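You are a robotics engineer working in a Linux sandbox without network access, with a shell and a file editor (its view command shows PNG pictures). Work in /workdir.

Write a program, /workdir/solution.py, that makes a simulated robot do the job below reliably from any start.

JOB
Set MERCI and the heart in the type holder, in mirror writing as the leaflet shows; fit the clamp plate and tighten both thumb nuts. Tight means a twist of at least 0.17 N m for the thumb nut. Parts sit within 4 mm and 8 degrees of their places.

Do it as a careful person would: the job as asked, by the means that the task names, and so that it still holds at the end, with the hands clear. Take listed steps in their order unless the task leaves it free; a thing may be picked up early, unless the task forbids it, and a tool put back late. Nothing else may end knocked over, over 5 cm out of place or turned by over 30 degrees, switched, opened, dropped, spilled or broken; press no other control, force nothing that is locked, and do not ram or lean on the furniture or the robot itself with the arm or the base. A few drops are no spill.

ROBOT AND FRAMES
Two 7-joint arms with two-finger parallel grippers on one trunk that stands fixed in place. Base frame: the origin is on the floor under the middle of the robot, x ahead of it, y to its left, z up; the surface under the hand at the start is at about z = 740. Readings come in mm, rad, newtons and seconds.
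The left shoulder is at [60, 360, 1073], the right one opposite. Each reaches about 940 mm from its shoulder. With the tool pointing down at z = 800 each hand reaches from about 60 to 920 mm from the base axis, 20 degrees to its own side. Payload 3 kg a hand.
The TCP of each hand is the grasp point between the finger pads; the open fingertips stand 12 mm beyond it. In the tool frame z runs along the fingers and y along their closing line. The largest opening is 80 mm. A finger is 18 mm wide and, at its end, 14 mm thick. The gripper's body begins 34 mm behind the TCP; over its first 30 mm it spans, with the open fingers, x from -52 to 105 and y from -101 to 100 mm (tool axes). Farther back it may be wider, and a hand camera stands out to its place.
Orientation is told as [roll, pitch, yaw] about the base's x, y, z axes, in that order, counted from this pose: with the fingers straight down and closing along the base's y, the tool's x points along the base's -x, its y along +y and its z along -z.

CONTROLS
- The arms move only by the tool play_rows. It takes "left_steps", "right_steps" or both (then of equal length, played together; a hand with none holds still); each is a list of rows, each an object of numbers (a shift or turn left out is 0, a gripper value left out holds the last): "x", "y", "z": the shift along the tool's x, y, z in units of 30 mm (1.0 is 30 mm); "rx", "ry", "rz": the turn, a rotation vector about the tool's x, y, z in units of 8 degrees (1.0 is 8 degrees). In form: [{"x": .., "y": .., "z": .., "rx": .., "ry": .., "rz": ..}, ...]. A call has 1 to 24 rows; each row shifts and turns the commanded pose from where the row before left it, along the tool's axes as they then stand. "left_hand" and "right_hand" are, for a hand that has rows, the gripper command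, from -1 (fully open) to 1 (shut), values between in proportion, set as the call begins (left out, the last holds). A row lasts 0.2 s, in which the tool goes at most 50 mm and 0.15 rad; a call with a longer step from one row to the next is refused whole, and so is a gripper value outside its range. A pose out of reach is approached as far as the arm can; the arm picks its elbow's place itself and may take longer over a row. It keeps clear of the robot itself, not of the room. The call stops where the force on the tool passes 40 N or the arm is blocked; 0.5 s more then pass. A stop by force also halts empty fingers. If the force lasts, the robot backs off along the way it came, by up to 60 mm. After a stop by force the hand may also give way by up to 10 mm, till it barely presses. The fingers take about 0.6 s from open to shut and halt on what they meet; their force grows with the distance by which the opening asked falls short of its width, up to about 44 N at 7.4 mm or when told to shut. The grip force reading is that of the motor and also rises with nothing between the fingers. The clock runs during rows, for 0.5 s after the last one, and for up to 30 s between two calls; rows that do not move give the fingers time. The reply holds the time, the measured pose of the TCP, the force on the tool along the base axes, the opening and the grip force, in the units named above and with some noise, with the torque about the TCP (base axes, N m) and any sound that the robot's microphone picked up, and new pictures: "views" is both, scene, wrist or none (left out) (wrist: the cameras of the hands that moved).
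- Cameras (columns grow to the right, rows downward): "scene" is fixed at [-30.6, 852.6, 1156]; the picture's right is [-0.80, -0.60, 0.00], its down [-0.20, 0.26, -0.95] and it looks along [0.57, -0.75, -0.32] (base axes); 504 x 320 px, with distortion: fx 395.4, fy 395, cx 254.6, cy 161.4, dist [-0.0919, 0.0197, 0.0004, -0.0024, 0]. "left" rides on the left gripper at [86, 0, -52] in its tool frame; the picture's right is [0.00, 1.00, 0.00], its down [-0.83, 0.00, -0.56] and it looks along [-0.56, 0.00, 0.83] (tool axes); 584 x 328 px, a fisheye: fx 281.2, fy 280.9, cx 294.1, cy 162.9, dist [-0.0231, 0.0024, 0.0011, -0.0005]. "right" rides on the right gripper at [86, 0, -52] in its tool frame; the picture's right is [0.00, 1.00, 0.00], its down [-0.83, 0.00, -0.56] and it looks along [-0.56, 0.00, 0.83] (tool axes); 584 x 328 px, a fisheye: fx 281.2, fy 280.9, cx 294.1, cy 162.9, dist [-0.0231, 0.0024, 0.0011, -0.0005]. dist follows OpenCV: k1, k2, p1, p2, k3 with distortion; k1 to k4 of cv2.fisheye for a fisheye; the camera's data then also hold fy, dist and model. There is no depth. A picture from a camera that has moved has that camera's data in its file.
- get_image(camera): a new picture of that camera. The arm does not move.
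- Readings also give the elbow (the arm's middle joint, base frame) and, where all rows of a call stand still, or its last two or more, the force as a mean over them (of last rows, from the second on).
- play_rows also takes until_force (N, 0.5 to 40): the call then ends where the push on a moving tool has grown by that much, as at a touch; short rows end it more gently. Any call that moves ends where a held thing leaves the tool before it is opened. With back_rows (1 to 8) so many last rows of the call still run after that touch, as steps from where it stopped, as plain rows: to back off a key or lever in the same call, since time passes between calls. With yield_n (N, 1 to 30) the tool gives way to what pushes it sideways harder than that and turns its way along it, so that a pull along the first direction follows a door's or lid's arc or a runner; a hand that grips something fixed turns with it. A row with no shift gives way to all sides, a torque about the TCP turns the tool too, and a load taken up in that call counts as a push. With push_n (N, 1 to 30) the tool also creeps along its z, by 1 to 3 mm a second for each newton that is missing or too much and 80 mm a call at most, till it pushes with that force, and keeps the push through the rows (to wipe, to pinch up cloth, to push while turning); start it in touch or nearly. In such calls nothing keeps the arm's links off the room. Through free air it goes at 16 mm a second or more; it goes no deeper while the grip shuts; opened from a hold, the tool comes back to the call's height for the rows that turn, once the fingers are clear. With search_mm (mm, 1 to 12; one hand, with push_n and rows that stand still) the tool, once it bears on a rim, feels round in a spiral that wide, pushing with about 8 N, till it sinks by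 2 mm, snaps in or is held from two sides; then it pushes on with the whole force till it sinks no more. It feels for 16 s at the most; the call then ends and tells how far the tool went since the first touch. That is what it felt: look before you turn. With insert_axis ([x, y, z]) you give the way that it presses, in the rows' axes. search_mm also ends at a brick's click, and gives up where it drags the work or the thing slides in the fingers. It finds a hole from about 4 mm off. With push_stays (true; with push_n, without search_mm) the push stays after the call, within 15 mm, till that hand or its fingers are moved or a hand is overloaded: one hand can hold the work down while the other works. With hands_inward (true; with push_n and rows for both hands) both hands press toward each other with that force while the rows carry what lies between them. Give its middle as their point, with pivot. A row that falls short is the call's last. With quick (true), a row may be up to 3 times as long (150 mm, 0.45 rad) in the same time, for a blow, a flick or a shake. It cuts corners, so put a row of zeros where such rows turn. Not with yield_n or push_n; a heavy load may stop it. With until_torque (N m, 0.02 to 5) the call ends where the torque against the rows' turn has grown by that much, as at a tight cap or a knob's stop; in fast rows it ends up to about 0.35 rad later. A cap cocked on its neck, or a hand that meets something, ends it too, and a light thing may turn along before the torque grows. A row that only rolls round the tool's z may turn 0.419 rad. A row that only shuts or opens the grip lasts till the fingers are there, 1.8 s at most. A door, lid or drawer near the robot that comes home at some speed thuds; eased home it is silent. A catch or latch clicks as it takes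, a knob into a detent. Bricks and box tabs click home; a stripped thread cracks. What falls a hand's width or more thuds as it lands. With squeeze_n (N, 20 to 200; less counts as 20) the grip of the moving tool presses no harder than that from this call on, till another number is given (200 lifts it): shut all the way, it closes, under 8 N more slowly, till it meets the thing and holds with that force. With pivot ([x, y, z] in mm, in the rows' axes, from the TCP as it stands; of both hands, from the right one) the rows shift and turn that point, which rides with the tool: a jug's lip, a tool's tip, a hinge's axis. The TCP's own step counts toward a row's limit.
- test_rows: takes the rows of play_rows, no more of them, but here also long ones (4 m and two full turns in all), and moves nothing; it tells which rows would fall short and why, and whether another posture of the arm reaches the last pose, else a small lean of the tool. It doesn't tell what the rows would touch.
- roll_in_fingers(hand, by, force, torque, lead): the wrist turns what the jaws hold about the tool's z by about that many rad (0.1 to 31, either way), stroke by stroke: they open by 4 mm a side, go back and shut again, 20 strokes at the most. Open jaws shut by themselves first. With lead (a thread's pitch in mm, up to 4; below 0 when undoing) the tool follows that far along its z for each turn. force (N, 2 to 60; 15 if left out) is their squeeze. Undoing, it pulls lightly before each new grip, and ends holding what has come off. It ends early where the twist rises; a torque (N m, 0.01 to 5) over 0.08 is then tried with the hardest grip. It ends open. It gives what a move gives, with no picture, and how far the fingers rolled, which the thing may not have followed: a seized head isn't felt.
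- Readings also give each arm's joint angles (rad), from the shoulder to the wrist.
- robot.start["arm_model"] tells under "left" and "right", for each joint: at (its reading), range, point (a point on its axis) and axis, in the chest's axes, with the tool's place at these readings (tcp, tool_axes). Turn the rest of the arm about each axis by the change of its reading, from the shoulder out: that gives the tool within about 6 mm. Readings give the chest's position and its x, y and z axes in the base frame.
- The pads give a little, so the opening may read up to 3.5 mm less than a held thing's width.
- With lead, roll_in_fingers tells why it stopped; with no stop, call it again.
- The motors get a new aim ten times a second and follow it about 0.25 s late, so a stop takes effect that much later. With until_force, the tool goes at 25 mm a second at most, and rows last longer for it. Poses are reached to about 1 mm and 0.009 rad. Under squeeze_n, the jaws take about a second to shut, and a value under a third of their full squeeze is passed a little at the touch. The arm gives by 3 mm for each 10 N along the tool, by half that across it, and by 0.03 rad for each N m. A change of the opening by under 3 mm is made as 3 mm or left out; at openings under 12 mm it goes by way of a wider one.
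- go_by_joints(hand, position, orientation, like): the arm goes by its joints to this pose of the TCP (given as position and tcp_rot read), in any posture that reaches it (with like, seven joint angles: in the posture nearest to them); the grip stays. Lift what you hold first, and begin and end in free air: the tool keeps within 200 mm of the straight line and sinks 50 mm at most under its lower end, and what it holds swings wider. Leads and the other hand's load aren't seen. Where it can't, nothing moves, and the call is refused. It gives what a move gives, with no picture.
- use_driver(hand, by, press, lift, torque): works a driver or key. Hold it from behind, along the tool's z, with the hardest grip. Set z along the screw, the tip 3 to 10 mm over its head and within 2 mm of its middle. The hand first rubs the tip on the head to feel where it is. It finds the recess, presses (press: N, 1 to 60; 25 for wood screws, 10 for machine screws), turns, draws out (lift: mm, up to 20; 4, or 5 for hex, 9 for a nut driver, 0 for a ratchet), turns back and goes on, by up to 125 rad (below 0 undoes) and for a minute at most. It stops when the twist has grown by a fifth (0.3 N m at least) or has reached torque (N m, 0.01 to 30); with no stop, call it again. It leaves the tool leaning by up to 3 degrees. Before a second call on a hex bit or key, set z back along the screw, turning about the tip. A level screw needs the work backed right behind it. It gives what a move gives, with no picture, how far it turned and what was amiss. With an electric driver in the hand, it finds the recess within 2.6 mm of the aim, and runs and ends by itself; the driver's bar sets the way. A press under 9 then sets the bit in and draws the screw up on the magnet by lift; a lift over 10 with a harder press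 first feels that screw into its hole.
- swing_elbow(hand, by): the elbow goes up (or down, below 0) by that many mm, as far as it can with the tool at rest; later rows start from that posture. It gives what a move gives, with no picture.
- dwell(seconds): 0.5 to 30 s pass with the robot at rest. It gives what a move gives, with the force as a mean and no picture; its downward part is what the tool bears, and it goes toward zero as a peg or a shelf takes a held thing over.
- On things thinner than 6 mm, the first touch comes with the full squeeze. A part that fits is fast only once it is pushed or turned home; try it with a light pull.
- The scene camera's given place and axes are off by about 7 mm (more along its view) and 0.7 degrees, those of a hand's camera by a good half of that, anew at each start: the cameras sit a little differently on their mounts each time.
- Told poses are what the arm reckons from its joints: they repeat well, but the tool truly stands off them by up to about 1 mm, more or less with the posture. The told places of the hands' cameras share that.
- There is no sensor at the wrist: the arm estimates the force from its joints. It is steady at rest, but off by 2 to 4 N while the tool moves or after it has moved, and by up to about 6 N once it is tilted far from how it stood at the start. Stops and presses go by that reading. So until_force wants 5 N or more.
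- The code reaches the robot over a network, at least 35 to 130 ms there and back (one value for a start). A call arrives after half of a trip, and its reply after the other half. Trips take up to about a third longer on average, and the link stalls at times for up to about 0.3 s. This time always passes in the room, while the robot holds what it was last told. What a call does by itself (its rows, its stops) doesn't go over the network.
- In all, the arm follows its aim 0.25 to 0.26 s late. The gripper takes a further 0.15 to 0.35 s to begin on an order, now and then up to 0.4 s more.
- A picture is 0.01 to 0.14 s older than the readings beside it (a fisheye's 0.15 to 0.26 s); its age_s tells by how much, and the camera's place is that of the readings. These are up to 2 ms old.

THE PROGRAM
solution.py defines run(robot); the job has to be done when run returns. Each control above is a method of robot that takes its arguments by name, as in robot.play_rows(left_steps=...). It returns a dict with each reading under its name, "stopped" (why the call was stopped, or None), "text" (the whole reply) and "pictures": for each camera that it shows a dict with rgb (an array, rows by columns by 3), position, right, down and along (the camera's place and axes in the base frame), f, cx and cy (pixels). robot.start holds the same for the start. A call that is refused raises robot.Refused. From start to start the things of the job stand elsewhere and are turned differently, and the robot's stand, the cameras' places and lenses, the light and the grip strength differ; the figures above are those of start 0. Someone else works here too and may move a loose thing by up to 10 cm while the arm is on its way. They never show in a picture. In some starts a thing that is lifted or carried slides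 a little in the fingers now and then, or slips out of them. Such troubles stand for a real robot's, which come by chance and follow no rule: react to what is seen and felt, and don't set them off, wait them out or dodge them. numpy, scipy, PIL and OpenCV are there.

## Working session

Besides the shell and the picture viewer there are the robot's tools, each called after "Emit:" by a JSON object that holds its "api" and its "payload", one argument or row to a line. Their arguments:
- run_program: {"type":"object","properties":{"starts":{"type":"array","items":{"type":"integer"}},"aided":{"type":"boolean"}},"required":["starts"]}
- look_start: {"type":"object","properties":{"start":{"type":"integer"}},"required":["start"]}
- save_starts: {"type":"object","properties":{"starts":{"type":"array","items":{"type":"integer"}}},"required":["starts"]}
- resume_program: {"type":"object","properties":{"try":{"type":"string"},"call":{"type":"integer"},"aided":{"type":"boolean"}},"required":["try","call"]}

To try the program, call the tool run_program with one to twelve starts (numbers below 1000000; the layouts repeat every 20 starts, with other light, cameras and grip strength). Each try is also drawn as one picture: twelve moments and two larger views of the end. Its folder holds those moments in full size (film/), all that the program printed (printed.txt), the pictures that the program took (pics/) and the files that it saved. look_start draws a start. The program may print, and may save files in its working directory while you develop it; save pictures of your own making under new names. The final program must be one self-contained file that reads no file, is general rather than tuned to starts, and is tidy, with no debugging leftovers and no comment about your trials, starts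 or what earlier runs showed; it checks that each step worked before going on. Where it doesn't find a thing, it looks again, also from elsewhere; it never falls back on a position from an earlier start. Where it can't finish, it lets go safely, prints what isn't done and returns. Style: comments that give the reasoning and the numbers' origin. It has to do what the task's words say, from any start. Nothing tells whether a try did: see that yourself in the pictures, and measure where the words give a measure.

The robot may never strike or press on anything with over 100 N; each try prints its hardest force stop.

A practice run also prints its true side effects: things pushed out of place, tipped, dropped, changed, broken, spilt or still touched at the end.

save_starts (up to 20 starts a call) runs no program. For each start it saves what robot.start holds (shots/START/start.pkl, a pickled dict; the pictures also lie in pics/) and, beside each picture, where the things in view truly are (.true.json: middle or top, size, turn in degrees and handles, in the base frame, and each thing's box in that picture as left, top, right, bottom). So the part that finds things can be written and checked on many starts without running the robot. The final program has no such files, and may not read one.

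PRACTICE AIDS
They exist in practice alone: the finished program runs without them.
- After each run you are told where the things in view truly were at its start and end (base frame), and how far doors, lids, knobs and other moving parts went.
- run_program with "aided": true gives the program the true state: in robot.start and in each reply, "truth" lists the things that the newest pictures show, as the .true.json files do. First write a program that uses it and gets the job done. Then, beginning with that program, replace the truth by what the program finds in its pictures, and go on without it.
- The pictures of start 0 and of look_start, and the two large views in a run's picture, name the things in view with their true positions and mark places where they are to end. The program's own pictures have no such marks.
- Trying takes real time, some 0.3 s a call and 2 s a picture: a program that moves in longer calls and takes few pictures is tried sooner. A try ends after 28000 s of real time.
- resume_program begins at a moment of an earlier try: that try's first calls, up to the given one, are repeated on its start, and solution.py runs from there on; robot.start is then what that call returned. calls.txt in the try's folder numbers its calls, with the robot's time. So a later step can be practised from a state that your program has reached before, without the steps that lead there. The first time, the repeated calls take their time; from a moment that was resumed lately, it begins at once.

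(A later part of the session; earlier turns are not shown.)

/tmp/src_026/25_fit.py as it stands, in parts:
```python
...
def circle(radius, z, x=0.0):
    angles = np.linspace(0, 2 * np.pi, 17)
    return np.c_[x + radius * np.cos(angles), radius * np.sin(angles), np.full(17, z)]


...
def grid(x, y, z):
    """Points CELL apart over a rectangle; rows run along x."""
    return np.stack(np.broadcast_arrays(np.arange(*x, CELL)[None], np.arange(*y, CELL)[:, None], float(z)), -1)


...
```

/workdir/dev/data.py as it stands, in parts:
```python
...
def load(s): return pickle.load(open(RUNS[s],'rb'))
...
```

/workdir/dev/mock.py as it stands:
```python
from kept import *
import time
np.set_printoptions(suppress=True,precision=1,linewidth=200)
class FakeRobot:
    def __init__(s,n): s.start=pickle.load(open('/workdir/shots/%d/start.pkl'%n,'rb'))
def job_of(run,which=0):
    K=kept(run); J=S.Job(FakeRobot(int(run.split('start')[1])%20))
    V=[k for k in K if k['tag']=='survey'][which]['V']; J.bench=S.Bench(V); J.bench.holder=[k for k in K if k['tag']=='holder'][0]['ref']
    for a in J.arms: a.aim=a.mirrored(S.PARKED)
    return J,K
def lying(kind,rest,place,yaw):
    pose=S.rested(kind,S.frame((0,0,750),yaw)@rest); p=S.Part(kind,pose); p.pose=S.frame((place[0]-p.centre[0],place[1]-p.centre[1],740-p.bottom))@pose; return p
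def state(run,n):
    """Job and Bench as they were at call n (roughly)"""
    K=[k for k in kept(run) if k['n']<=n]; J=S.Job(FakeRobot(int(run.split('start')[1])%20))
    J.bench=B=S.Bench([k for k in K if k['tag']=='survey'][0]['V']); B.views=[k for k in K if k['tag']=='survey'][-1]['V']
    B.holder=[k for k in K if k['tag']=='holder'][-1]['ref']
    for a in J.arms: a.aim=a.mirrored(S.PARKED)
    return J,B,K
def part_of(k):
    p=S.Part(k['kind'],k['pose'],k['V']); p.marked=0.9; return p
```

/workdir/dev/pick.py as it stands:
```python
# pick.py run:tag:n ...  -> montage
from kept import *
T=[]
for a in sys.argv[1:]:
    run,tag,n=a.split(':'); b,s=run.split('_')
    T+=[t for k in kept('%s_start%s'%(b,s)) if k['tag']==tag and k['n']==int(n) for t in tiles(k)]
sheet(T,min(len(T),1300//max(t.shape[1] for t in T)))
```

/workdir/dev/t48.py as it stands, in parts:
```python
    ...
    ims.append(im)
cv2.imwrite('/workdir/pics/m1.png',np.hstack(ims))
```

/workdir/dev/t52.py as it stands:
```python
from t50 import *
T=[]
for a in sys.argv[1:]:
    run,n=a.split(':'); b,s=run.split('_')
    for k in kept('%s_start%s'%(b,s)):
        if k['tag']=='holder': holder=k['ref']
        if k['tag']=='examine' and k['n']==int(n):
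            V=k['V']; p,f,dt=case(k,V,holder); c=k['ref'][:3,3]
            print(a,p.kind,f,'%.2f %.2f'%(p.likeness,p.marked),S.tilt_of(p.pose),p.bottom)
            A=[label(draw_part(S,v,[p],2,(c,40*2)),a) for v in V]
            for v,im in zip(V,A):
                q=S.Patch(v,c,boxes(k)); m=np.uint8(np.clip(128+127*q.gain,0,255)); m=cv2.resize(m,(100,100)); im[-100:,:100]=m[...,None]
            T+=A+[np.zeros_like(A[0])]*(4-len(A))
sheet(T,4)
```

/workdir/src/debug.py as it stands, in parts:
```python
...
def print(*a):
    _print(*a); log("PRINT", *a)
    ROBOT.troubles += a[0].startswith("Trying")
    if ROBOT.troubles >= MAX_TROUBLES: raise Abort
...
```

```bash
cd /workdir; cat src/25_fit.py src/30_things.py src/50_bench.py
```

```text
# ----------------------------------------------------------------------------- fitting shapes to pictures

def rectangle(half_x, half_y, z):
    """Corners, anticlockwise from above."""
    return [(-half_x, -half_y, z), (half_x, -half_y, z), (half_x, half_y, z), (-half_x, half_y, z), (-half_x, -half_y, z)]


def circle(radius, z, x=0.0):
    angles = np.linspace(0, 2 * np.pi, 17)
    return np.c_[x + radius * np.cos(angles), radius * np.sin(angles), np.full(17, z)]


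class Shape:
    """A rigid thing: the boxes that it fills and the lines on it that show as edges.

    With dark, the thing is black and lies to the left of each line as the camera sees it. Its outline is
    that of the hulls: convex bodies given by their corners, the boxes unless told otherwise.
    """

    def __init__(self, boxes, lines=(), spacing=3.0, dark=False, hulls=None):
        self.boxes, self.dark = boxes, dark
        self.hulls = np.array(hulls or [box.corners() for box in boxes])
        points, tangents = [], []
        for line in lines:
            line = np.array(line, float)
            for a, b in zip(line, line[1:]):
                count = max(1, round(np.linalg.norm(b - a) / spacing))
                points += [a + (b - a) * (i + 0.5) / count for i in range(count)]
                tangents += [unit(b - a)] * count
        self.points, self.tangents = np.array(points), np.array(tangents)

    @cached_property
    def middle(self):
        return (self.hulls.min((0, 1)) + self.hulls.max((0, 1))) / 2

    def at(self, pose, grown=0.0):
        return [box.at(pose, grown) for box in self.boxes]

    def moved(self, pose):
        """Its boxes and edges in another frame."""
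        other = copy.copy(self)
        other.boxes, other.points, other.tangents = self.at(pose), apply(pose, self.points), self.tangents @ pose[:3, :3].T
        return other


class Edges:
    """The edges found in one view near those of a shape, and how they would move with it and with the camera."""

    def __init__(self, shape, pose, view, reach, hiding=(), on_hand=False):
        world = apply(pose, shape.points)
        seen = view.eye.shows(view.project(world)) if on_hand else view.sees(world, hiding)
        if shape.dark:
            # Between two black faces no edge shows, so the thing must not lie behind the edge either.
            for box in shape.at(pose, -0.2):
                seen &= ~box.hides(view.origin, 2 * world - view.origin)
        self.count = int(seen.sum())
        to_camera = inverse(view.camera) @ pose
        local, turn = shape.points[seen], to_camera[:3, :3]
        points = apply(to_camera, local)
        pixels = view.eye.pixels(points)
        slopes = (view.eye.pixels(points[:, None] + 0.01 * np.eye(3)) - pixels[:, None]) / 0.01
        along = unit(np.einsum("nk,nkd->nd", shape.tangents[seen] @ turn.T, slopes))
        right = np.c_[-along[:, 1], along[:, 0]]
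        pull = np.einsum("nkd,nd->nk", slopes, right)
        self.by_pose = np.c_[pull @ turn, np.cross(local, pull @ turn)]
        self.by_mount = -np.c_[pull, np.cross(points, pull)]
        self.offsets, self.weights = np.zeros(self.count), np.zeros(self.count)
        if self.count:
            self.search(view, pixels, along, right, reach, shape.dark)

    def search(self, view, pixels, along, right, reach, dark):
        steps = np.arange(-reach - 1.5, reach + 1.6, 0.5)
        across = pixels[:, None] + steps[:, None] * right[:, None]
        tones = np.mean([sample(view.tones, across + side * along[:, None]) for side in (-1, 0, 1)], 0)
        change = tones[:, 4:] - tones[:, :-4]
        strength = np.maximum(change[..., 0], 0) if dark else np.linalg.norm(change, axis=-1)
        before, middle, after = strength[:, :-2], strength[:, 1:-1], strength[:, 2:]
        steps = steps[3:-3]
        crests = middle * (middle > before) * (middle >= after)
        # Of two edges the nearer one wins, unless the other is far stronger.
        rows, best = np.arange(self.count), np.argmax(np.sqrt(crests) * (1 - 0.5 * (steps / reach) ** 2), 1)
        before, middle, after = before[rows, best], middle[rows, best], after[rows, best]
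        self.offsets = steps[best] + 0.25 * np.clip((after - before) / (2 * middle - before - after + 1e-9), -1, 1)
        self.weights = ramp(crests[rows, best], 0.03, 0.15)

    def robust(self, scale):
        return self.weights / (1 + (self.offsets / scale) ** 2) ** 2


def solve(terms, deviation, leeway):
    """One Gauss-Newton step for (rows, edges, scale) terms, drawn to a prior of the given leeway."""
    normal, side = np.diag(1 / leeway ** 2), -deviation / leeway ** 2
    for rows, edges, scale in terms:
        # Neighbouring edge points err together, so each counts as if it were a whole pixel off.
        weighted = rows.T * edges.robust(scale)
        normal, side = normal + weighted @ rows, side + weighted @ edges.offsets
    return np.linalg.solve(normal, side)


def step_between(a, b):
    step = inverse(a) @ b
    return np.r_[step[:3, 3], Rotation.from_matrix(step[:3, :3]).as_rotvec()]


# How far a pose may move along and about its own axes (mm, rad).
ON_LEVEL = np.array([20, 20, 1e-3, 1e-5, 1e-5, 0.3])
ANYHOW = np.array([10, 10, 10, 0.3, 0.3, 0.3])


def agreement(found):
    """The share of a shape's edge points at which an edge shows."""
    agreeing = sum(np.sum((edges.weights > 0.3) & (np.abs(edges.offsets) < 1.3)) for edges in found)
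    return agreeing / max(20, sum(edges.count for edges in found))


def align(shapes, pose, views, leeway, reaches=(4, 3, 2, 2), others=()):
    """Move some shapes together till their edges lie on those in the views. Also tells what share of them does."""
    first = pose
    for reach in reaches:
        for _ in range(2):
            hiding = list(others) + [box for shape in shapes for box in shape.at(pose, -0.2)]
            found = [Edges(shape, pose, view, reach, hiding) for shape in shapes for view in views]
            pose = pose @ nudge(solve([(e.by_pose, e, 0.6 * reach) for e in found], step_between(first, pose), leeway))
    return pose, agreement(found)


CELL = 3.0


def grid(x, y, z):
    """Points CELL apart over a rectangle; rows run along x."""
    return np.stack(np.broadcast_arrays(np.arange(*x, CELL)[None], np.arange(*y, CELL)[:, None], float(z)), -1)


def chart(views, points, material):
    """A map of where the views show a material, from 1 (all do) to -1 (none does). Steep views count most."""
    total, weights = 0, 1e-4
    for view in views:
        weight = view.sees(points) * unit(view.origin - points)[..., 2] ** 4
        total, weights = total + weight * (2 * sample(getattr(view, material), view.project(points)) - 1), weights + weight
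    return (total / weights).astype(np.float32)


def peaks(score, least, spacing):
    """Indices of the local maxima of a map that reach a least value, the highest first."""
    tops = (score == cv2.dilate(score, np.ones((2 * int(spacing / CELL) + 1,) * 2))) & (score > least)
    return sorted(zip(*np.nonzero(tops)), key=lambda index: -score[index])


def match(views, points, pattern, yaws):
    """Places (score, pose) where a flat pattern fits, the best first.

    The pattern lists, for each material, rectangles (x0, x1, y0, y1) that should show it and ones that
    should not. A score of 1 means that all do so.
    """
    charts = {material: chart(views, points, material) for material in pattern}
    radius = max(np.hypot(max(-r[0], r[1]), max(-r[2], r[3])) for both in pattern.values() for rs in both for r in rs)
    radius -= radius % CELL
    around = grid((-radius, radius + 1), (-radius, radius + 1), 0)
    best, best_yaw = np.full(points.shape[:2], -1.0), np.zeros(points.shape[:2])
    for yaw in yaws:
        x, y, _ = np.moveaxis(apply(frame(yaw=-yaw), around), -1, 0)
        score = 0
        for material, both in pattern.items():
            masks = [np.any([(x >= r[0]) & (x < r[1]) & (y >= r[2]) & (y < r[3]) for r in rs], 0) for rs in both]
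            kernel = (masks[0] / masks[0].sum() - masks[1] / masks[1].sum()) / (2 * len(pattern))
            score = score + cv2.filter2D(charts[material], -1, kernel.astype(np.float32), borderType=cv2.BORDER_CONSTANT)
        best_yaw[score > best] = yaw
        best = np.maximum(best, score)
    return [(best[at], frame((*points[at][:2], TABLE), best_yaw[at])) for at in peaks(best, 0.25, 60)]

# ----------------------------------------------------------------------------- the things

# All sizes were measured in close pictures and by touch. Every frame has its origin in the thing's underside.


class Steel(Box):
    """A piece that can't be taken for a stamp, except where it is as black as a stamp's face."""


# The holder: x runs along the slot, y toward the handle.
SLOT_LENGTH, SLOT_FLOOR, RIM, STUD_X, STUD_TIP = 96.0, 12.0, 19.5, 68.5, 35.0
HEAD = Steel((-86, 86), (-23.75, 23.75), (0, RIM))      # its body as a whole
HANDLE = [Box((-4, 4), (23, 55), (6, 14)), Box((-10, 10), (50, 126), (0, 20))]
HOLDER = Shape([Box((-86, 86), (-23.75, 23.75), (0, SLOT_FLOOR)), *HANDLE]
               + [Box((-86, 86), y, (0, RIM)) for y in ((-23.75, -12.9), (12.9, 23.75))]
               + [Box(x, (-23.75, 23.75), (0, RIM)) for x in ((-86, -48.1), (48.1, 86))]
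               + [Box((x - 3, x + 3), (-3, 3), (RIM, STUD_TIP)) for x in (-STUD_X, STUD_X)],
               [rectangle(86, 23.75, RIM), rectangle(48.1, 12.9, RIM)], 3.0)
ROW = Box((-50, 50), (-14, 14), (SLOT_FLOOR, 41))       # round the slot and the stamps in it
HOLDER_PATTERN = {
    "other": ([(-86, 86, -23, 23)], [(-86, 86, 27, 42), (-86, 86, -42, -27), (-110, -89, -30, 30), (89, 110, -30, 30)]),
    "brown": ([(-7, 7, 58, 120)], [(-26, -14, 58, 120), (14, 26, 58, 120)])}

PLATE_THICKNESS, RIB_TOP = 5.0, 14.0
PLATE = Shape([Steel(x, y, (0, PLATE_THICKNESS))
               for x, y in (((-84, 84), (10, 20)), ((-84, 84), (-20, -10)), ((-84, -48.5), (-20, 20)), ((48.5, 84), (-20, 20)))],
              [line for z in (0, PLATE_THICKNESS) for line in (rectangle(84, 20, z), rectangle(48.5, 10, z)[::-1])], dark=True)
RIBS = Box((-60, 60), (-32, 32), (-RIB_TOP, -1))     # round the two that carry it on its rest
# The plate is black, but grey where it mirrors a lamp.
PLATE_PATTERN = dict.fromkeys(("dark", "grey"), (
    [(-84, 84, 10, 20), (-84, 84, -20, -10), (-84, -49, -10, 10), (49, 84, -10, 10)],
    [(-44, 44, -6, 6), (-84, 84, 25, 33), (-84, 84, -33, -25), (-100, -88, -20, 20), (88, 100, -20, 20)]))

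# A leaflet is an A3 sheet that leans back on a stand; its frame lies in the middle of its lower edge.
SHEET = frame(roll=63.2)
LEAFLET = Shape([Box((-210, 210), (0, 297), (-130, 0), SHEET)],
                [apply(SHEET, [(-210, 200, 0), (-210, 0, 0), (210, 0, 0), (210, 200, 0)])], 8.0)
LEAFLET_PATTERN = {"paper": ([(-210, 210, 3, 24)], [(-210, 210, -20, -3), (-240, -214, 0, 24), (214, 240, 0, 24)])}


def pads(gap):
    """The edges of the black finger pads that the hand's own camera sees, in tool axes."""
    lines = []
    for side in (1, -1):
        for line in ([(8.8, 9.4, -3.5), (8.8, 9.3, 9)], [(8.8, 8, 9.9), (8.8, 2.5, 9.8)], [(-9.2, 2.5, -4.9), (-9.2, 8, -4.9)]):
            lines.append([(x, side * (gap / 2 + y), z) for x, y, z in line][::side])
    return Shape([], lines, 1.0, dark=True)


def calibrate(eye, views):
    """Correct a camera's mount by the finger pads in its views, and tell what share of their edges fits.

    This ties the camera to the true fingers, which is what counts for gripping and fitting. It takes two
    different openings to tell the pads' distance from how much blur widens them.
    """
    best, best_mount = 0.0, eye.told
    # The told mount is off by up to 9 mm, which is 25 px at the pads: so the fit may need another beginning.
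    for shift in sorted(itertools.product((-10, -5, 0, 5, 10), repeat=3), key=np.linalg.norm):
        eye.mount = eye.told @ frame(shift)
        for reach in (14, 10, 7, 5, 4, 3, 2, 2):
            # The turn, up to 0.6 degrees, is freed once the pads are near; they don't show that about the closing line.
            leeway = np.r_[5, 5, 5, 1e-5, [0.004 if reach < 6 else 1e-5] * 2, 0.5]
            found = [Edges(pads(view.gap), view.tool, view, reach, on_hand=True) for view in views]
            terms = [(np.c_[e.by_mount, np.ones(e.count)], e, 0.6 * reach) for e in found]
            eye.mount = eye.mount @ nudge(solve(terms, np.r_[step_between(eye.told, eye.mount), 0], leeway))
        if agreement(found) > best:
            best, best_mount = agreement(found), eye.mount
        if best > 0.95:
            break
    eye.mount = best_mount
    return best

# ----------------------------------------------------------------------------- the table

BOARD = TABLE + 6                                       # the top of the type board and of the plate's rest

# From the +x end of the slot, every letter's top toward the handle: that is the leaflet's mirror writing.
WORD = ("M", "E", "R", "C", "I", "heart")
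SPARES = [kind for kind in WIDTHS if kind not in WORD]
NUTS = ("nut 1", "nut 2")
# A nut slides 4 mm over the stud's tip and then runs down a thread of 1 mm pitch to the plate.
NUT_STARTED, NUT_HOME, PITCH = STUD_TIP - 4, RIM + PLATE_THICKNESS, 1.0


def seats():
    """Where each part is to end in the holder. The letters stand close; the heart has the 3.5 mm that are left over."""
    places, end = {}, SLOT_LENGTH / 2
    for name in WORD[:-1]:
        places[name] = (end - WIDTHS[name] / 2, 0, SLOT_FLOOR)
        end -= WIDTHS[name]
    places[WORD[-1]] = ((end - SLOT_LENGTH / 2) / 2, 0, SLOT_FLOOR)
    places["plate"] = (0, 0, RIM)
    places.update(zip(NUTS, [(x, 0, NUT_HOME) for x in (STUD_X, -STUD_X)]))
    return {name: frame(place) for name, place in places.items()}


SEATS = seats()


def doubtful(views, points):
    """How many points may lie inside something: they show in the views, but never against the table or over a board."""
    seen, free = np.zeros((2, len(points)), bool)
    for view in views if len(points) else ():
        here, pixels = view.sees(points), view.project(points)
        seen |= here
        free |= here & (sample(view.table, pixels) + sample(view.wood, pixels) * (points[:, 2] > BOARD + 0.5) > 0.5)
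    return int(np.sum(seen & ~free))


class Bench:
    """What is known of the table and of the things on it."""

    def __init__(self, views):
        self.first_views = views
        self.views = views          # the latest survey
        self.holder = None
        self.ribs = []
        self.fitted = {}            # the parts in the holder, by the names of their seats
        self.loose = []             # the other parts that have been recognised
        self.spots = []             # places with something of brass that has not been looked at closely
        self.clutter = []           # and those where it was neither a stamp nor a nut
        points = grid((120, 600), (-500, 500), TABLE)
        self.front = points[0, np.argmax(np.median(chart(views, points, "table"), 0) > 0), 0]
        # The table is 700 mm deep. A wall stands behind it, and reels 60 mm high along its last 130 mm.
        self.fixtures = [Box((self.front + depth, 1500), (-1500, 1500), (0, top))
                         for depth, top in ((-10, TABLE), (555, TABLE + 70), (680, 2000))]
        self.leaflets = []
        for score, pose in match(views, grid((self.front + 250, self.front + 560), (-1150, 1150), TABLE),
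                                 LEAFLET_PATTERN, np.arange(-130, -49, 2.5)):
            if score > 0.5 and all(apart(pose, other) > 400 for other in self.leaflets):
                self.leaflets.append(align([LEAFLET], pose, views, ON_LEVEL)[0])
        self.fixtures += [box for pose in self.leaflets for box in LEAFLET.at(pose, 14)]

    def area(self, z):
        return grid((self.front - 20, self.front + 600), (-800, 800), z)

    @property
    def known(self):
        return [*self.fitted.values(), *self.loose]

    def move_holder(self, pose):
        for part in self.fitted.values():
            part.pose = pose @ inverse(self.holder) @ part.pose
        self.holder = pose

    def parts(self, but=None, grown=0.0):
        return [box for part in self.known if part is not but for box in part.boxes(grown)]

    def levels(self, place):
        """The heights that a stamp or nut may rest on at a place."""
        on_holder = HEAD.at(self.holder).distance(np.r_[place[:2], TABLE + 1]) < 0
        return TABLE + np.array([SLOT_FLOOR, RIM, NUT_HOME]) if on_holder else np.array([TABLE, BOARD])

    def neighbours(self, place, but=None):
        """The boxes of known things that can show right beside a place."""
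        boxes = self.parts(but, 0.8) + [box.at(self.holder, 1.0) for box in HANDLE] + [HEAD.at(self.holder)]
        return [box for box in boxes if box.distance(place) < 80]

    def obstacles(self, but=None, margin=2.0):
        unknown = [Box((-16, 16), (-16, 16), (0, 36), frame((*spot[:2], TABLE))) for spot in self.spots + self.clutter]
        if self.holder is None:
            return self.fixtures
        return self.fixtures + self.ribs + HOLDER.at(self.holder, margin) + self.parts(but, margin) + unknown + [
            # The work places to either side hold things up to 140 mm high, 730 mm or more from the holder.
            Box((0, 1500), y + self.holder[1, 3], (0, TABLE + 160)) for y in np.array([(-2000, -680), (680, 2000)])]

    def fit_holder(self, views, plated, hidden, shift=0):
        """The holder's pose in close views, and the share of its edges that show there."""
        hidden = self.parts(self.fitted.get("plate")) + list(hidden)
        # The plate's edges run right beside the holder's, so both are fitted together.
        plate = PLATE.moved(SEATS["plate"])
        pose, share = align([HOLDER] + plated * [plate], self.holder @ frame((shift, 0, 0)), views, ON_LEVEL, (12, 8, 5, 3, 2), hidden)
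        if plated:
            # The plate has some play across the row.
            pose, _ = align([HOLDER], pose, views, ON_LEVEL * (0.003, 1, 1, 1, 1, 1), (3, 2), hidden + plate.at(pose, 0.8))
        return pose, share

    def holder_places(self):
        """Where the holder may be: (score, pose), the likeliest first. It is on the work place before the robot, and moves little."""
        points = grid((self.front, self.front + 560), (-420, 420), TABLE + 16)
        places = [(score + 0.2 * (self.holder is not None and apart(pose, self.holder) < 130), pose)
                  for score, pose in match(self.views, points, HOLDER_PATTERN, range(0, 360, 5))]
        return best_of(places, 3)

    def plate_places(self):
        """Where the plate may be, the likeliest first: on its rest, on the table or on top of the stamps."""
        places = [(score, frame((0, 0, z)) @ pose) for z in (RIB_TOP, 0, SLOT_FLOOR + LETTER_TOP)
                  for score, pose in match(self.views, self.area(TABLE + z + PLATE_THICKNESS), PLATE_PATTERN, range(0, 180, 5))[:2]]
        return [pose for _, pose in best_of(places, 4)]

    def find_spots(self):
        """Forget the parts that the survey no longer shows in their place, and list the other small yellow things."""
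        self.loose = [part for part in self.loose
                      if part.kind == "plate" or chart(self.views, part.centre[None, None], "part")[0, 0] > 0]
        head, known = HEAD.at(self.holder), [box.at(self.holder) for box in HANDLE]
        known += [box for part in self.known if part.kind != "plate" for box in part.boxes()]
        radius = np.linalg.norm(grid((-27, 28), (-27, 28), 0), axis=-1)
        disc, ring = radius < 7, (radius > 20) & (radius < 28)
        kernel = (disc / disc.sum() - ring / ring.sum()).astype(np.float32) / 2
        self.spots, self.clutter = [], []
        # The lower plane cuts whatever lies on the table or on a board, the upper one what lies on the holder.
        for z, reach in ((TABLE + 10, 620), (TABLE + 27, 15)):
            points = self.area(z)
            yellow = chart(self.views, points, "yellow")
            yellow[distance_from(known, points) < 8] = -1
            for at in peaks(cv2.filter2D(yellow, -1, kernel, borderType=cv2.BORDER_REPLICATE), 0.4, 12):
                place = points[at]
                if 0 < head.distance(place) < reach and distance_from(self.fixtures[1:], place) > -4 \
                        and all(np.hypot(*(place - spot)[:2]) > 17 for spot in self.spots):
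                    self.spots.append(place)
        self.spots.sort(key=lambda spot: np.linalg.norm(spot - self.holder[:3, 3]))

    def free_places(self, part):
        """Places on the bare table with room all round for a part and the hand, some way apart, near the holder first."""
        points = self.area(TABLE)
        things = self.obstacles(part)[1:] + [box for pose in self.leaflets for box in LEAFLET.at(pose, 60)]
        bare = (chart(self.views, points, "table") > 0.3) & (distance_from(things, points + 10 * UP) > 0)
        room = CELL * cv2.distanceTransform(np.pad(bare, 1).astype(np.uint8), cv2.DIST_L2, 5)[1:-1, 1:-1]
        spare = room - (90 if part.kind == "plate" else 42)
        score = np.minimum(spare, 33) - 0.1 * np.linalg.norm(points - self.holder[:3, 3], axis=-1) - 1000 * (spare < 0)
        places = []
        while len(places) < 10 and score.max() > -500:
            places.append(points[np.unravel_index(np.argmax(score), score.shape)])
            score[np.linalg.norm(points - places[-1], axis=-1) < 70] = -1000
        return places
```

```bash
cd /workdir; sed -n 288,342p src/70_job.py; cat src/debug.py
```

```text
            across = next(arm.route(start, end, self.obstacles(), points), None)
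            path = across and arm.path_to(start, self.obstacles(), [plan.pick, start] + across + [plan.place])
            if path:
                return plan, self.venture(arm, path)
            self.failed += 2 * [(arm, plan.pick)]
        return None, None

    def pick_up(self, plan, view):
        """Take a part after a last look at it, since it may have been moved meanwhile."""
        arm, part, bench = plan.arm, plan.part, self.bench
        bench.loose.remove(part)
        part.pose = plan.pose
        # A flat view tells distance badly, so then the earlier ones help.
        views = [view] + (part.views if plan.pick[4] < -10 else [])
        free = (1, 1, 0, 0, 0, 0) if part.kind == "nut" else SLIDING
        found = part.refit(views, bench.neighbours(part.centre), free)
        log("last look", part.kind, found, part.likeness, part.marked, step_between(plan.pose, part.pose) * K)
        keep("last", part, views, plan.pose)
        if not found or apart(part.pose, plan.pose) > 4:
            raise Trouble(f"the {part.kind} is not where it was")
        self.failed.append((arm, plan.pick))
        plan.pick = waypoint(part.pose @ plan.grip, plan.pick[3])
        arm.move([approach(plan.pick, arm.points)])
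        if arm.press(plan.pick, 3.0, 8.0) > 2.5:
            raise Trouble(f"the fingers met something on their way to the {part.kind}")
        arm.spread(0, squeeze_n=200)
        log("grip", arm.gap, plan.width, arm.where - plan.pick)
        if abs(arm.gap - plan.width) > 2.5:
            arm.spread(plan.opening)
            raise Trouble(f"the fingers did not get the {part.kind}")
        # The pads centre and square the part; along them it stays where it was.
        off = (inverse(plan.grip) @ inverse(part.pose) @ arm.pose)[:3, 3]
        plan.grip = plan.grip @ frame(off * (1, 0, 1))
        arm.load = part.shape.at(inverse(plan.grip))
        self.carrying, self.begun = plan, True
        arm.move([approach(plan.pick, arm.points)], 15.0)
        self.check_hold(arm.rise(2, look=True))

    def check_hold(self, view):
        """Measure how the part sits in the fingers."""
        plan = self.carrying
        arm, part = plan.arm, plan.part
        # Brass mirrors what is near, so edges tell more than colours.
        shape = part.shape.moved(inverse(plan.grip))
        if part.kind == "plate":
            # It is long enough to show its depth and tilt in one view.
            leeways = [np.array([1.5, 0.3, 1.5, 1e-3, 0.05, 0.02])] * 3
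        else:
            # A small part is a little off along the pads, or has slid down them: one view can't tell both at once.
            leeways = [np.array([x, 0.3, z, 1e-3, 1e-3, 1e-3]) for x, z in ((1.5, 0.1), (0.2, 1.5), (0.2, 1.5))]
        fits = [align([shape], arm.pose @ frame((0, 0, z)), [view], leeway) for z, leeway in zip((0, 2, 4), leeways)]
        pose, share = max(fits, key=lambda fit: fit[1] + 0.15 * (fit is fits[0]))
        part.pose = pose @ inverse(plan.grip)
        log("hold", part.kind, share, step_between(arm.pose, pose) * K, arm.gap)
        keep("hold", part, [view], arm.pose @ inverse(plan.grip))

import pickle, time
K = np.r_[1, 1, 1, 57.3, 57.3, 57.3]
KEPT = []
T0 = time.time()
MAX_TROUBLES = 16
MAX_REAL = 4500
DROP_RATE, MAX_DROPS, DROP_SEED = 0.35, 3, 3
STOP_AT = "tighten"
FAKE = (2, 3)
class Abort(Exception): pass
def fmt(a):
    if isinstance(a, (float, np.floating)): return "%.2f" % a
    if isinstance(a, np.ndarray): return "[" + " ".join("%.1f" % v for v in a.ravel()) + "]"
    return str(a)
def log(*a):
    with open("log.txt", "a") as f: f.write("%4d %5.0f " % (ROBOT.n, ROBOT.t) + " ".join(map(fmt, a)) + "\n")
    if a[0] == "STEP" and STOP_AT and a[1].startswith(STOP_AT): raise Abort
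_view_init = View.__init__
def _init(self, eye, tool, gap, picture):
    _view_init(self, eye, tool, gap, picture)
    self.i, self.truth = ROBOT.pics - 1, ROBOT.last.get("truth")
    self.n, self.side = ROBOT.n, [k for k, p in ROBOT.last["pictures"].items() if p is picture][0]
View.__init__ = _init
def keep(tag, part, views, ref, boxes=()):
    KEPT.append(dict(tag=tag, n=ROBOT.n, kind=part and part.kind, pose=part and part.pose.copy(), ref=ref, boxes=[(b.low, b.high, b.pose) for b in boxes],
                     views=[dict(i=v.i, truth=v.truth, n=v.n, side=v.side, tool=v.tool, gap=v.gap, eye=dict(v.eye.__dict__)) for v in views]))
class Spy:
    pics = 0
    def __init__(self, robot): self.r, self.n, self.t, self.troubles, self.spent = robot, 0, 0, 0, 0
    drops, plan, count = 0, None, 0
    def inject(self, f, name, k):
        """practice only: let go of a carried part at a random row"""
        plan = JOB.carrying
        if not DROP_RATE or plan is None or name != "play_rows" or JOB.stale: return f(**k)
        if plan is not self.plan:
            self.plan = plan
            self.count = int(self.rng.integers(1, 26)) if self.rng.random() < DROP_RATE and self.drops < MAX_DROPS else 10 ** 6
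        side = plan.arm.side; rows = k[side + "_steps"]
        if "until_force" in k or "push_n" in k: self.count = 10 ** 6
        if self.count > len(rows):
            self.count -= len(rows); return f(**k)
        f(**{side + "_steps": rows[:self.count]}); self.count = 10 ** 6; self.drops += 1
        r = f(**{side + "_steps": [{}], side + "_hand": 1 - (plan.width + 5) / 40})
        log("INJECTED DROP", plan.part.kind, np.array(r[side + "_position"]), "holder frame", apply(inverse(JOB.bench.holder), r[side + "_position"]))
        r = f(**{side + "_steps": [{}], side + "_hand": 1}); self.n += 2
        return dict(r, stopped="injected drop")
    def __getattr__(self, name):
        f = getattr(self.r, name)
        if name in ("start", "Refused"): return f
        def g(**k):
            self.n += 1
            if time.time() - T0 > MAX_REAL: raise Abort
            t0 = time.time(); r = self.inject(f, name, k); self.spent += time.time() - t0
            self.t = r.get("t", self.t) or self.t; self.last = r; self.pics += len(r.get('pictures') or ())
            if name == "test_rows" and "fall short" in r["text"]: log("   test:", list(k)[0][:5], r["text"][:300].replace("\n", " "))
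            if r.get("stopped") and "until_force" not in k: log("   stopped:", name, r["stopped"])
            for l in r['text'].split('\n'):
                if 'sound' in l or 'heard' in l: log('   SOUND', l)
            return r
        return g
_job_init = Job.__init__
def _jinit(self, robot):
    global JOB
    JOB = self; _job_init(self, robot)
Job.__init__ = _jinit
class fake: place, count, mode = None, 0, 0
_oriented, _release = oriented, Job.release
def oriented(pose, views):
    pose = _oriented(pose, views)
    if fake.count < fake.mode and (fake.place is None or np.hypot(*(pose[:2, 3] - fake.place)) < 30):
        fake.place = pose[:2, 3]; log("FAKE FLIP"); return pose @ NUT_FLIP
    return pose
def _rel(self):
    plan = self.carrying
    if plan.part.kind == "nut" and apart(plan.goal, self.bench.holder) > 90: fake.place = plan.goal[:2, 3]; fake.count += 1
    _release(self)
Job.release = _rel
_run, _print = run, print
def print(*a):
    _print(*a); log("PRINT", *a)
    ROBOT.troubles += a[0].startswith("Trying")
    if ROBOT.troubles >= MAX_TROUBLES: raise Abort
def run(robot):
    global ROBOT
    ROBOT = Spy(robot)
    ROBOT.rng = np.random.default_rng([DROP_SEED, int(abs(robot.start["left_position"][0]) * 10), int(robot.start["pictures"]["left"]["f"] * 100)])
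    fake.mode = int(ROBOT.rng.choice(FAKE))
    try: _run(ROBOT)
    except Abort: _print("ABORTED")
    finally:
        import resource; log("real time", time.time() - T0, "in calls", ROBOT.spent, "MB", resource.getrusage(resource.RUSAGE_SELF).ru_maxrss // 1000)
        pickle.dump(KEPT, open("kept.pkl", "wb"))
```

```bash
cd /workdir/dev; cat t50.py; cat > t58.py <<'E'
import pickle, numpy as np, sys
rows=pickle.load(open('/tmp/c0.pkl','rb'))+pickle.load(open('/tmp/c1.pkl','rb'))
print(len(rows), sum(r['t'] is not None for r in rows))
print([r['t'] for r in rows if r['t'] is not None][0])
E
python t58.py
```

```text
# re-recognise kept examine cases against the truth: t50.py out.pkl part nparts [runs]
from mock import *
def boxes(k):
    out=[]
    for l,h,p in k['boxes']:
        size=np.array(h)-np.array(l)
        out.append((S.Steel if abs(size[2]-6.6)<0.01 or size[0]>170 else S.Box)(*np.c_[l,h],p))
    return out
def truth_near(k,c):
    T=[t for v in k['V'] for t in (v.truth or []) if ('stamp' in t['name'] or 'nut' in t['name'])]
    T=[t for t in T if np.hypot(*(np.array(t['centre'])-c)[:2])<16]
    return min(T,key=lambda t:np.linalg.norm(t['centre']-c)) if T else None
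def case(k,V,holder):
    spot=k['ref'][:3,3]; nb=boxes(k); t0=time.time()
    p=S.recognise(V,spot,nb); B=S.Bench.__new__(S.Bench); B.holder=holder
    f=p.settle(B.levels(p.centre),nb)
    return p,f,time.time()-t0
if __name__=='__main__':
  rows=[]; i=0
  for run in sys.argv[4:]:
    for k in kept(run):
        if k['tag']=='holder': holder=k['ref']
        if k['tag']!='examine': continue
        i+=1
        if i%int(sys.argv[3])!=int(sys.argv[2]): continue
        V=k['V']; k['V']=V; p,f,dt=case(k,V,holder); t=truth_near(k,k['ref'][:3,3]); old=S.Part(k['kind'],k['pose']); del k['V']
        rows.append(dict(run=k['run'],n=k['n'],nv=len(V),kind=p.kind,f=f,lik=p.likeness,mk=p.marked,c=p.centre,tilt=S.tilt_of(p.pose),t=t,dt=dt,old=(old.kind,old.centre,S.tilt_of(old.pose))))
  pickle.dump(rows,open(sys.argv[1],'wb'))
726 526
{'name': 'letter a stamp', 'centre': [424.0, 311.0, 760.0], 'size': [18.0, 24.0, 29.0], 'yaw': -90.0, 'tilt': 0, 'foot_top_z': [746.0, 775.0]}
```

```bash
cd /workdir/dev; cat > t58.py <<'E'
import pickle, numpy as np, sys
rows=pickle.load(open('/tmp/c0.pkl','rb'))+pickle.load(open('/tmp/c1.pkl','rb'))
def kind(t):
    n=t['name']
    if 'nut' in n: return 'nut'
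    if 'heart' in n: return 'heart'
    return n.split()[1].upper()
def ok(c,t):
    k=kind(t); d=np.linalg.norm(np.array(t['centre'])-c['c'])
    tt=t.get('tilt',0)
    kk = c['kind']==k or (c['mk']<0.65 and k!='nut' and c['kind']!='nut' and tt>30)
    if k=='nut': dt=abs(min(c['tilt'],180-c['tilt'])-min(tt,180-tt))
    else: dt=abs(c['tilt']-tt)
    return kk and d<4.5 and dt<12
R=[r for r in rows if r['t'] is not None]
print('attainable',sum(any(ok(c,r['t']) for c in r['C']) for r in R),len(R))
for doubt in (0.04,0.06,0.09):
  for w in (0,0.1,0.2,0.3,0.5,0.8):
    bad=[]
    for r in R:
        c=max(r['C'],key=lambda c:c['value']-doubt*c['doubt']-0.05*c['overlap']+w*c['edges'])
        if not ok(c,r['t']): bad.append(f"{r['run']}:{r['n']}/{r['nv']}")
    print(doubt,w,len(bad), ' '.join(bad) if doubt==0.06 and w in (0,0.3) else '')
E
python t58.py
```

```text
attainable 476 526
0.04 0 68 
0.04 0.1 65 
0.04 0.2 62 
0.04 0.3 61 
0.04 0.5 61 
0.04 0.8 60 
0.06 0 67 025_start12:224/2 025_start13:661/2 025_start4:743/2 025_start9:333/2 025_start9:387/2 025_start9:430/2 026_start23:813/4 026_start23:813/2 026_start25:88/2 026_start25:525/2 026_start31:371/4 026_start31:371/2 026_start31:468/4 026_start31:468/2 026_start35:412/2 027_start32:217/4 027_start32:217/2 027_start32:297/4 027_start32:297/2 027_start32:525/4 027_start32:525/2 027_start32:608/4 027_start32:608/2 027_start32:674/4 027_start32:674/2 027_start32:696/4 027_start32:696/2 027_start32:835/4 027_start32:835/2 027_start32:991/4 027_start32:991/2 027_start33:107/2 027_start33:241/4 027_start33:241/2 027_start33:363/2 027_start33:531/2 027_start33:778/2 025_start4:521/2 025_start4:580/2 025_start4:629/2 025_start4:705/2 025_start9:155/2 026_start23:664/4 026_start23:664/2 026_start25:174/2 026_start31:418/4 026_start31:418/2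 026_start35:435/2 027_start32:233/4 027_start32:233/2 027_start32:285/4 027_start32:285/2 027_start32:415/4 027_start32:415/2 027_start32:437/4 027_start32:437/2 027_start32:536/4 027_start32:536/2 027_start32:592/4 027_start32:592/2 027_start32:847/4 027_start32:847/2 027_start32:979/4 027_start32:979/2 027_start33:301/4 027_start33:301/2 027_start33:593/2
0.06 0.1 67 
0.06 0.2 66 
0.06 0.3 64 025_start12:224/2 025_start13:661/2 025_start4:743/2 025_start9:333/2 025_start9:387/2 025_start9:430/2 026_start23:813/2 026_start25:88/2 026_start25:525/2 026_start31:468/4 026_start31:468/2 026_start35:352/2 026_start35:412/2 027_start32:217/4 027_start32:217/2 027_start32:297/4 027_start32:297/2 027_start32:525/4 027_start32:525/2 027_start32:608/4 027_start32:608/2 027_start32:674/4 027_start32:674/2 027_start32:696/4 027_start32:696/2 027_start32:835/4 027_start32:835/2 027_start32:991/4 027_start32:991/2 027_start33:107/2 027_start33:241/4 027_start33:241/2 027_start33:363/2 027_start33:531/2 027_start33:778/2 025_start4:521/2 025_start4:580/2 025_start4:629/2 025_start4:705/2 025_start9:155/2 026_start23:664/4 026_start23:664/2 026_start25:174/2 026_start31:418/2 026_start35:435/2 027_start32:233/4 027_start32:233/2 027_start32:285/4 027_start32:285/2 027_start32:415/4 027_start32:415/2 027_start32:437/4 027_start32:437/2 027_start32:536/4 027_start32:536/2 027_start32:592/4 027_start32:592/2 027_start32:847/4 027_start32:847/2 027_start32:979/4 027_start32:979/2 027_start33:301/4 027_start33:301/2 027_start33:593/2
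0.06 0.5 62 
0.06 0.8 61 
0.09 0 67 
0.09 0.1 67 
0.09 0.2 66 
0.09 0.3 66 
0.09 0.5 60 
0.09 0.8 59 
```

```bash
cd /workdir/dev; cat >> t58.py <<'E'
print()
for r in R:
    if r['run']=='027_start32' and r['n']>300: continue
    c=max(r['C'],key=lambda c:c['value']-0.06*c['doubt']-0.05*c['overlap']+0.5*c['edges']); t=r['t']
    if not ok(c,t): print(f"{r['run'][1:]}:{r['n']}/{r['nv']}".replace('start',''),kind(t),t.get('tilt'),'->',c['kind'],round(c['tilt']),'d',np.round(c['c']-t['centre']),'e%.2f l%.2f m%.2f'%(c['edges'],c['lik'],c['mk']), any(ok(x,t) for x in r['C']))
E
python t58.py | tail -45
```

```text
0.09 0 67 
0.09 0.1 67 
0.09 0.2 66 
0.09 0.3 66 
0.09 0.5 60 
0.09 0.8 59 

25_12:224/2 M 0 -> E 19 d [-2.  0.  2.] e0.61 l0.75 m0.58 False
25_13:661/2 nut 0 -> A 0 d [-2. 24. -9.] e0.39 l0.00 m0.60 False
25_4:743/2 nut 0 -> L 0 d [ -2.   4. -18.] e0.13 l0.00 m0.55 False
25_9:333/2 E 93 -> heart 88 d [ 1.  0. -7.] e0.62 l0.75 m0.00 True
25_9:387/2 E 93 -> heart 98 d [-1. -1. -7.] e0.62 l0.79 m0.00 False
25_9:430/2 E 93 -> heart 180 d [ 27.   2. -18.] e0.57 l0.60 m0.00 False
26_23:813/2 E 73 -> E 98 d [-2.  0. -3.] e0.74 l0.92 m-0.09 True
26_25:88/2 heart 0 -> A 8 d [-2. -2. -1.] e0.57 l0.85 m0.49 True
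26_25:525/2 I 0 -> I 0 d [ -0.   0. -16.] e0.61 l0.78 m0.60 False
26_31:468/2 C 81 -> R 98 d [ 0.  1. -0.] e0.47 l0.91 m0.00 True
26_35:352/2 E 76 -> E 27 d [ 2. -1. -1.] e0.82 l0.90 m0.37 True
26_35:412/2 E 90 -> L 82 d [-1.  2. -0.] e0.80 l0.86 m0.72 True
27_32:217/4 A 0 -> heart 98 d [ 2.  6. -3.] e0.33 l0.59 m0.31 False
27_32:217/2 A 0 -> heart 0 d [  0.  -0. -12.] e0.51 l0.72 m0.35 False
27_32:297/4 E 0 -> heart 90 d [ -3. -13.  -1.] e0.28 l0.59 m0.43 False
27_32:297/2 E 0 -> A 0 d [ -6. -25.  -0.] e0.69 l0.73 m0.90 False
27_33:107/2 heart 0 -> M 0 d [-2.  2. -1.] e0.67 l0.87 m0.42 True
27_33:241/4 C 0 -> R 146 d [-3. -0. -1.] e0.76 l0.66 m0.00 False
27_33:241/2 C 0 -> E 98 d [-5. -0. 10.] e0.40 l0.72 m0.36 False
27_33:363/2 C 0 -> C 15 d [ 0. -3. -2.] e0.76 l0.75 m0.97 True
27_33:531/2 C 0 -> L 0 d [-2. -1.  0.] e0.41 l0.52 m0.54 False
27_33:778/2 nut 55 -> nut 42 d [ 1.  1. -1.] e0.51 l0.84 m0.86 False
25_4:521/2 nut 0 -> nut 50 d [  7.  -1. -17.] e0.32 l0.28 m0.54 False
25_4:580/2 nut 0 -> nut 90 d [ -3.   8. -24.] e0.18 l0.00 m0.35 False
25_4:629/2 nut 0 -> nut 50 d [  6.  -3. -16.] e0.35 l0.23 m0.56 False
25_4:705/2 nut 0 -> nut 0 d [  2.  -1. -10.] e0.30 l0.00 m0.42 False
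25_9:155/2 M 90 -> M 180 d [-0. -2. -5.] e0.61 l0.76 m0.00 False
26_23:664/2 E 73 -> E 98 d [-2.  0. -3.] e0.72 l0.91 m0.10 True
26_25:174/2 E 90 -> A 90 d [ 0.  0. -5.] e0.78 l0.88 m0.00 False
26_31:418/2 C 81 -> E 98 d [ 1.  1. -1.] e0.50 l0.87 m0.00 True
26_35:435/2 E 90 -> L 84 d [ 0. -0.  1.] e0.81 l0.84 m0.73 True
27_32:233/4 E 0 -> heart 90 d [ -4. -14.  -6.] e0.34 l0.61 m0.46 False
27_32:233/2 E 0 -> heart 76 d [ -4. -10.  -5.] e0.27 l0.59 m0.60 False
27_32:285/4 A 0 -> heart 90 d [ 3.  9. -3.] e0.31 l0.57 m0.59 False
27_32:285/2 A 0 -> heart 0 d [ -0.  -0. -13.] e0.50 l0.74 m0.35 False
27_33:301/4 C 0 -> R 146 d [-4.  0. -1.] e0.77 l0.61 m0.00 False
27_33:301/2 C 0 -> M 0 d [-2. -5.  1.] e0.62 l0.60 m0.42 False
27_33:593/2 C 0 -> C 14 d [ 1. -3. -2.] e0.74 l0.76 m0.96 True
```

```bash
cd /workdir/dev; cat > t59.py <<'E'
exec(open('t58.py').read().split("R=[r")[0])
import matplotlib; matplotlib.use('Agg'); import matplotlib.pyplot as plt
fig,ax=plt.subplots(1,2,figsize=(15,7))
for r in rows:
    c=max(r['C'],key=lambda c:c['value']-0.08*c['doubt']-0.05*c['overlap']+0.5*c['edges'])
    col='r' if r['t'] is None else 'g' if ok(c,r['t']) else 'b'
    m='o' if c['kind']=='nut' else 'x'
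    ax[int(r['nv']>2)].plot(c['lik']+0.3*max(0,c['mk']),c['edges'],col+m,ms=4)
    if r['t'] is None and c['edges']>0.42 and c['lik']>0.45: print(r['run'],r['n'],r['nv'],c['kind'],np.round(c['c']),round(c['tilt']),'e%.2f l%.2f m%.2f'%(c['edges'],c['lik'],c['mk']))
for a in ax: a.grid()
plt.tight_layout(); plt.savefig('pics/m1.png',dpi=80)
E
python t59.py | tail -45
```

```text
Traceback (most recent call last):
  File "/workdir/dev/t59.py", line 2, in <module>
    import matplotlib; matplotlib.use('Agg'); import matplotlib.pyplot as plt
    ^^^^^^^^^^^^^^^^^
ModuleNotFoundError: No module named 'matplotlib'
```

```bash
cd /workdir/dev; cat > t59.py <<'E'
exec(open('t58.py').read().split("R=[r")[0])
import cv2
im=np.full((620,1400,3),255,np.uint8)
for p in (0,1):
    for v in np.arange(0,1.31,0.1):
        cv2.line(im,(int(700*p+20+v*500),0),(int(700*p+20+v*500),600),(220,220,220)); cv2.putText(im,'%.1f'%v,(int(700*p+10+v*500),615),0,0.4,(0,0,0))
        cv2.line(im,(700*p+20,int(600-v*580)),(700*p+670,int(600-v*580)),(220,220,220)); cv2.putText(im,'%.1f'%v,(700*p,int(600-v*580)),0,0.4,(0,0,0))
for r in rows:
    c=max(r['C'],key=lambda c:c['value']-0.08*c['doubt']-0.05*c['overlap']+0.5*c['edges'])
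    col=(0,0,255) if r['t'] is None else (0,150,0) if ok(c,r['t']) else (255,0,0)
    P=(int(700*(r['nv']>2)+20+500*(c['lik']+0.3*max(0,c['mk']))),int(600-580*c['edges']))
    cv2.circle(im,P,4,col,1) if c['kind']=='nut' else cv2.drawMarker(im,P,col,cv2.MARKER_TILTED_CROSS,6)
    if r['t'] is None and c['edges']>0.42 and c['lik']>0.45: print(r['run'],r['n'],r['nv'],c['kind'],np.round(c['c']),round(c['tilt']),'e%.2f l%.2f m%.2f'%(c['edges'],c['lik'],c['mk']))
cv2.imwrite('pics/m1.png',im)
E
python t59.py | tail -45
```

```text
024_start13 254 2 M [ 493. -329.  702.] 98 e0.44 l0.63 m0.00
026_start24 1031 2 heart [566. 681. 760.] 97 e0.49 l0.46 m0.00
```

View /workdir/dev/pics/m1.png

```text
The path /workdir/dev/pics/m1.png does not exist. Please provide a valid path.
```

```bash
cd /workdir/dev; ls; ls /workdir; ls /workdir/pics | head -3; grep -n "m1.png" pick.py t52.py
```

```text
ba.py
ba2.py
base.py
cam.py
data.py
e1_left.npy
e1_right.npy
edit1.py
edit10.py
edit2.py
edit3.py
edit4.py
edit5.py
edit6.py
edit7.py
edit8.py
edit9.py
ex1.py
ex2.py
ex3.py
h1.py
kept.py
layouts.py
mock.py
mont.py
mounts.pkl
pick.py
pm.py
show.py
sub.py
t1.py
t10.py
t11.py
t12.py
t13.py
t14.py
t2.py
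t20.py
t21.py
t22.py
t23.py
t24.py
t25.py
t26.py
t27.py
t28.py
t29.py
t3.py
t30.py
t31.py
t32.py
t33.py
t34.py
t35.py
t36.py
t37.py
t38.py
t39.py
t4.py
t40.py
t41.py
t42.py
t43.py
t44.py
t45.py
t46.py
t47.py
t48.py
t49.py
t5.py
t50.py
t51.py
t52.py
t53.py
t54.py
t55.py
t56.py
t57.py
t58.py
t59.py
t6.py
t7.py
t8.py
t9.py
__pycache__
build.sh
dev
pics
runs
shots
solution.py
src
start0
m1.png
m2.png
m3.png
```

```bash
cd /workdir/dev; sed -i "s#'pics/m1.png'#'/workdir/pics/m1.png'#" t59.py; python t59.py >/dev/null
```

```text
(no output)
```

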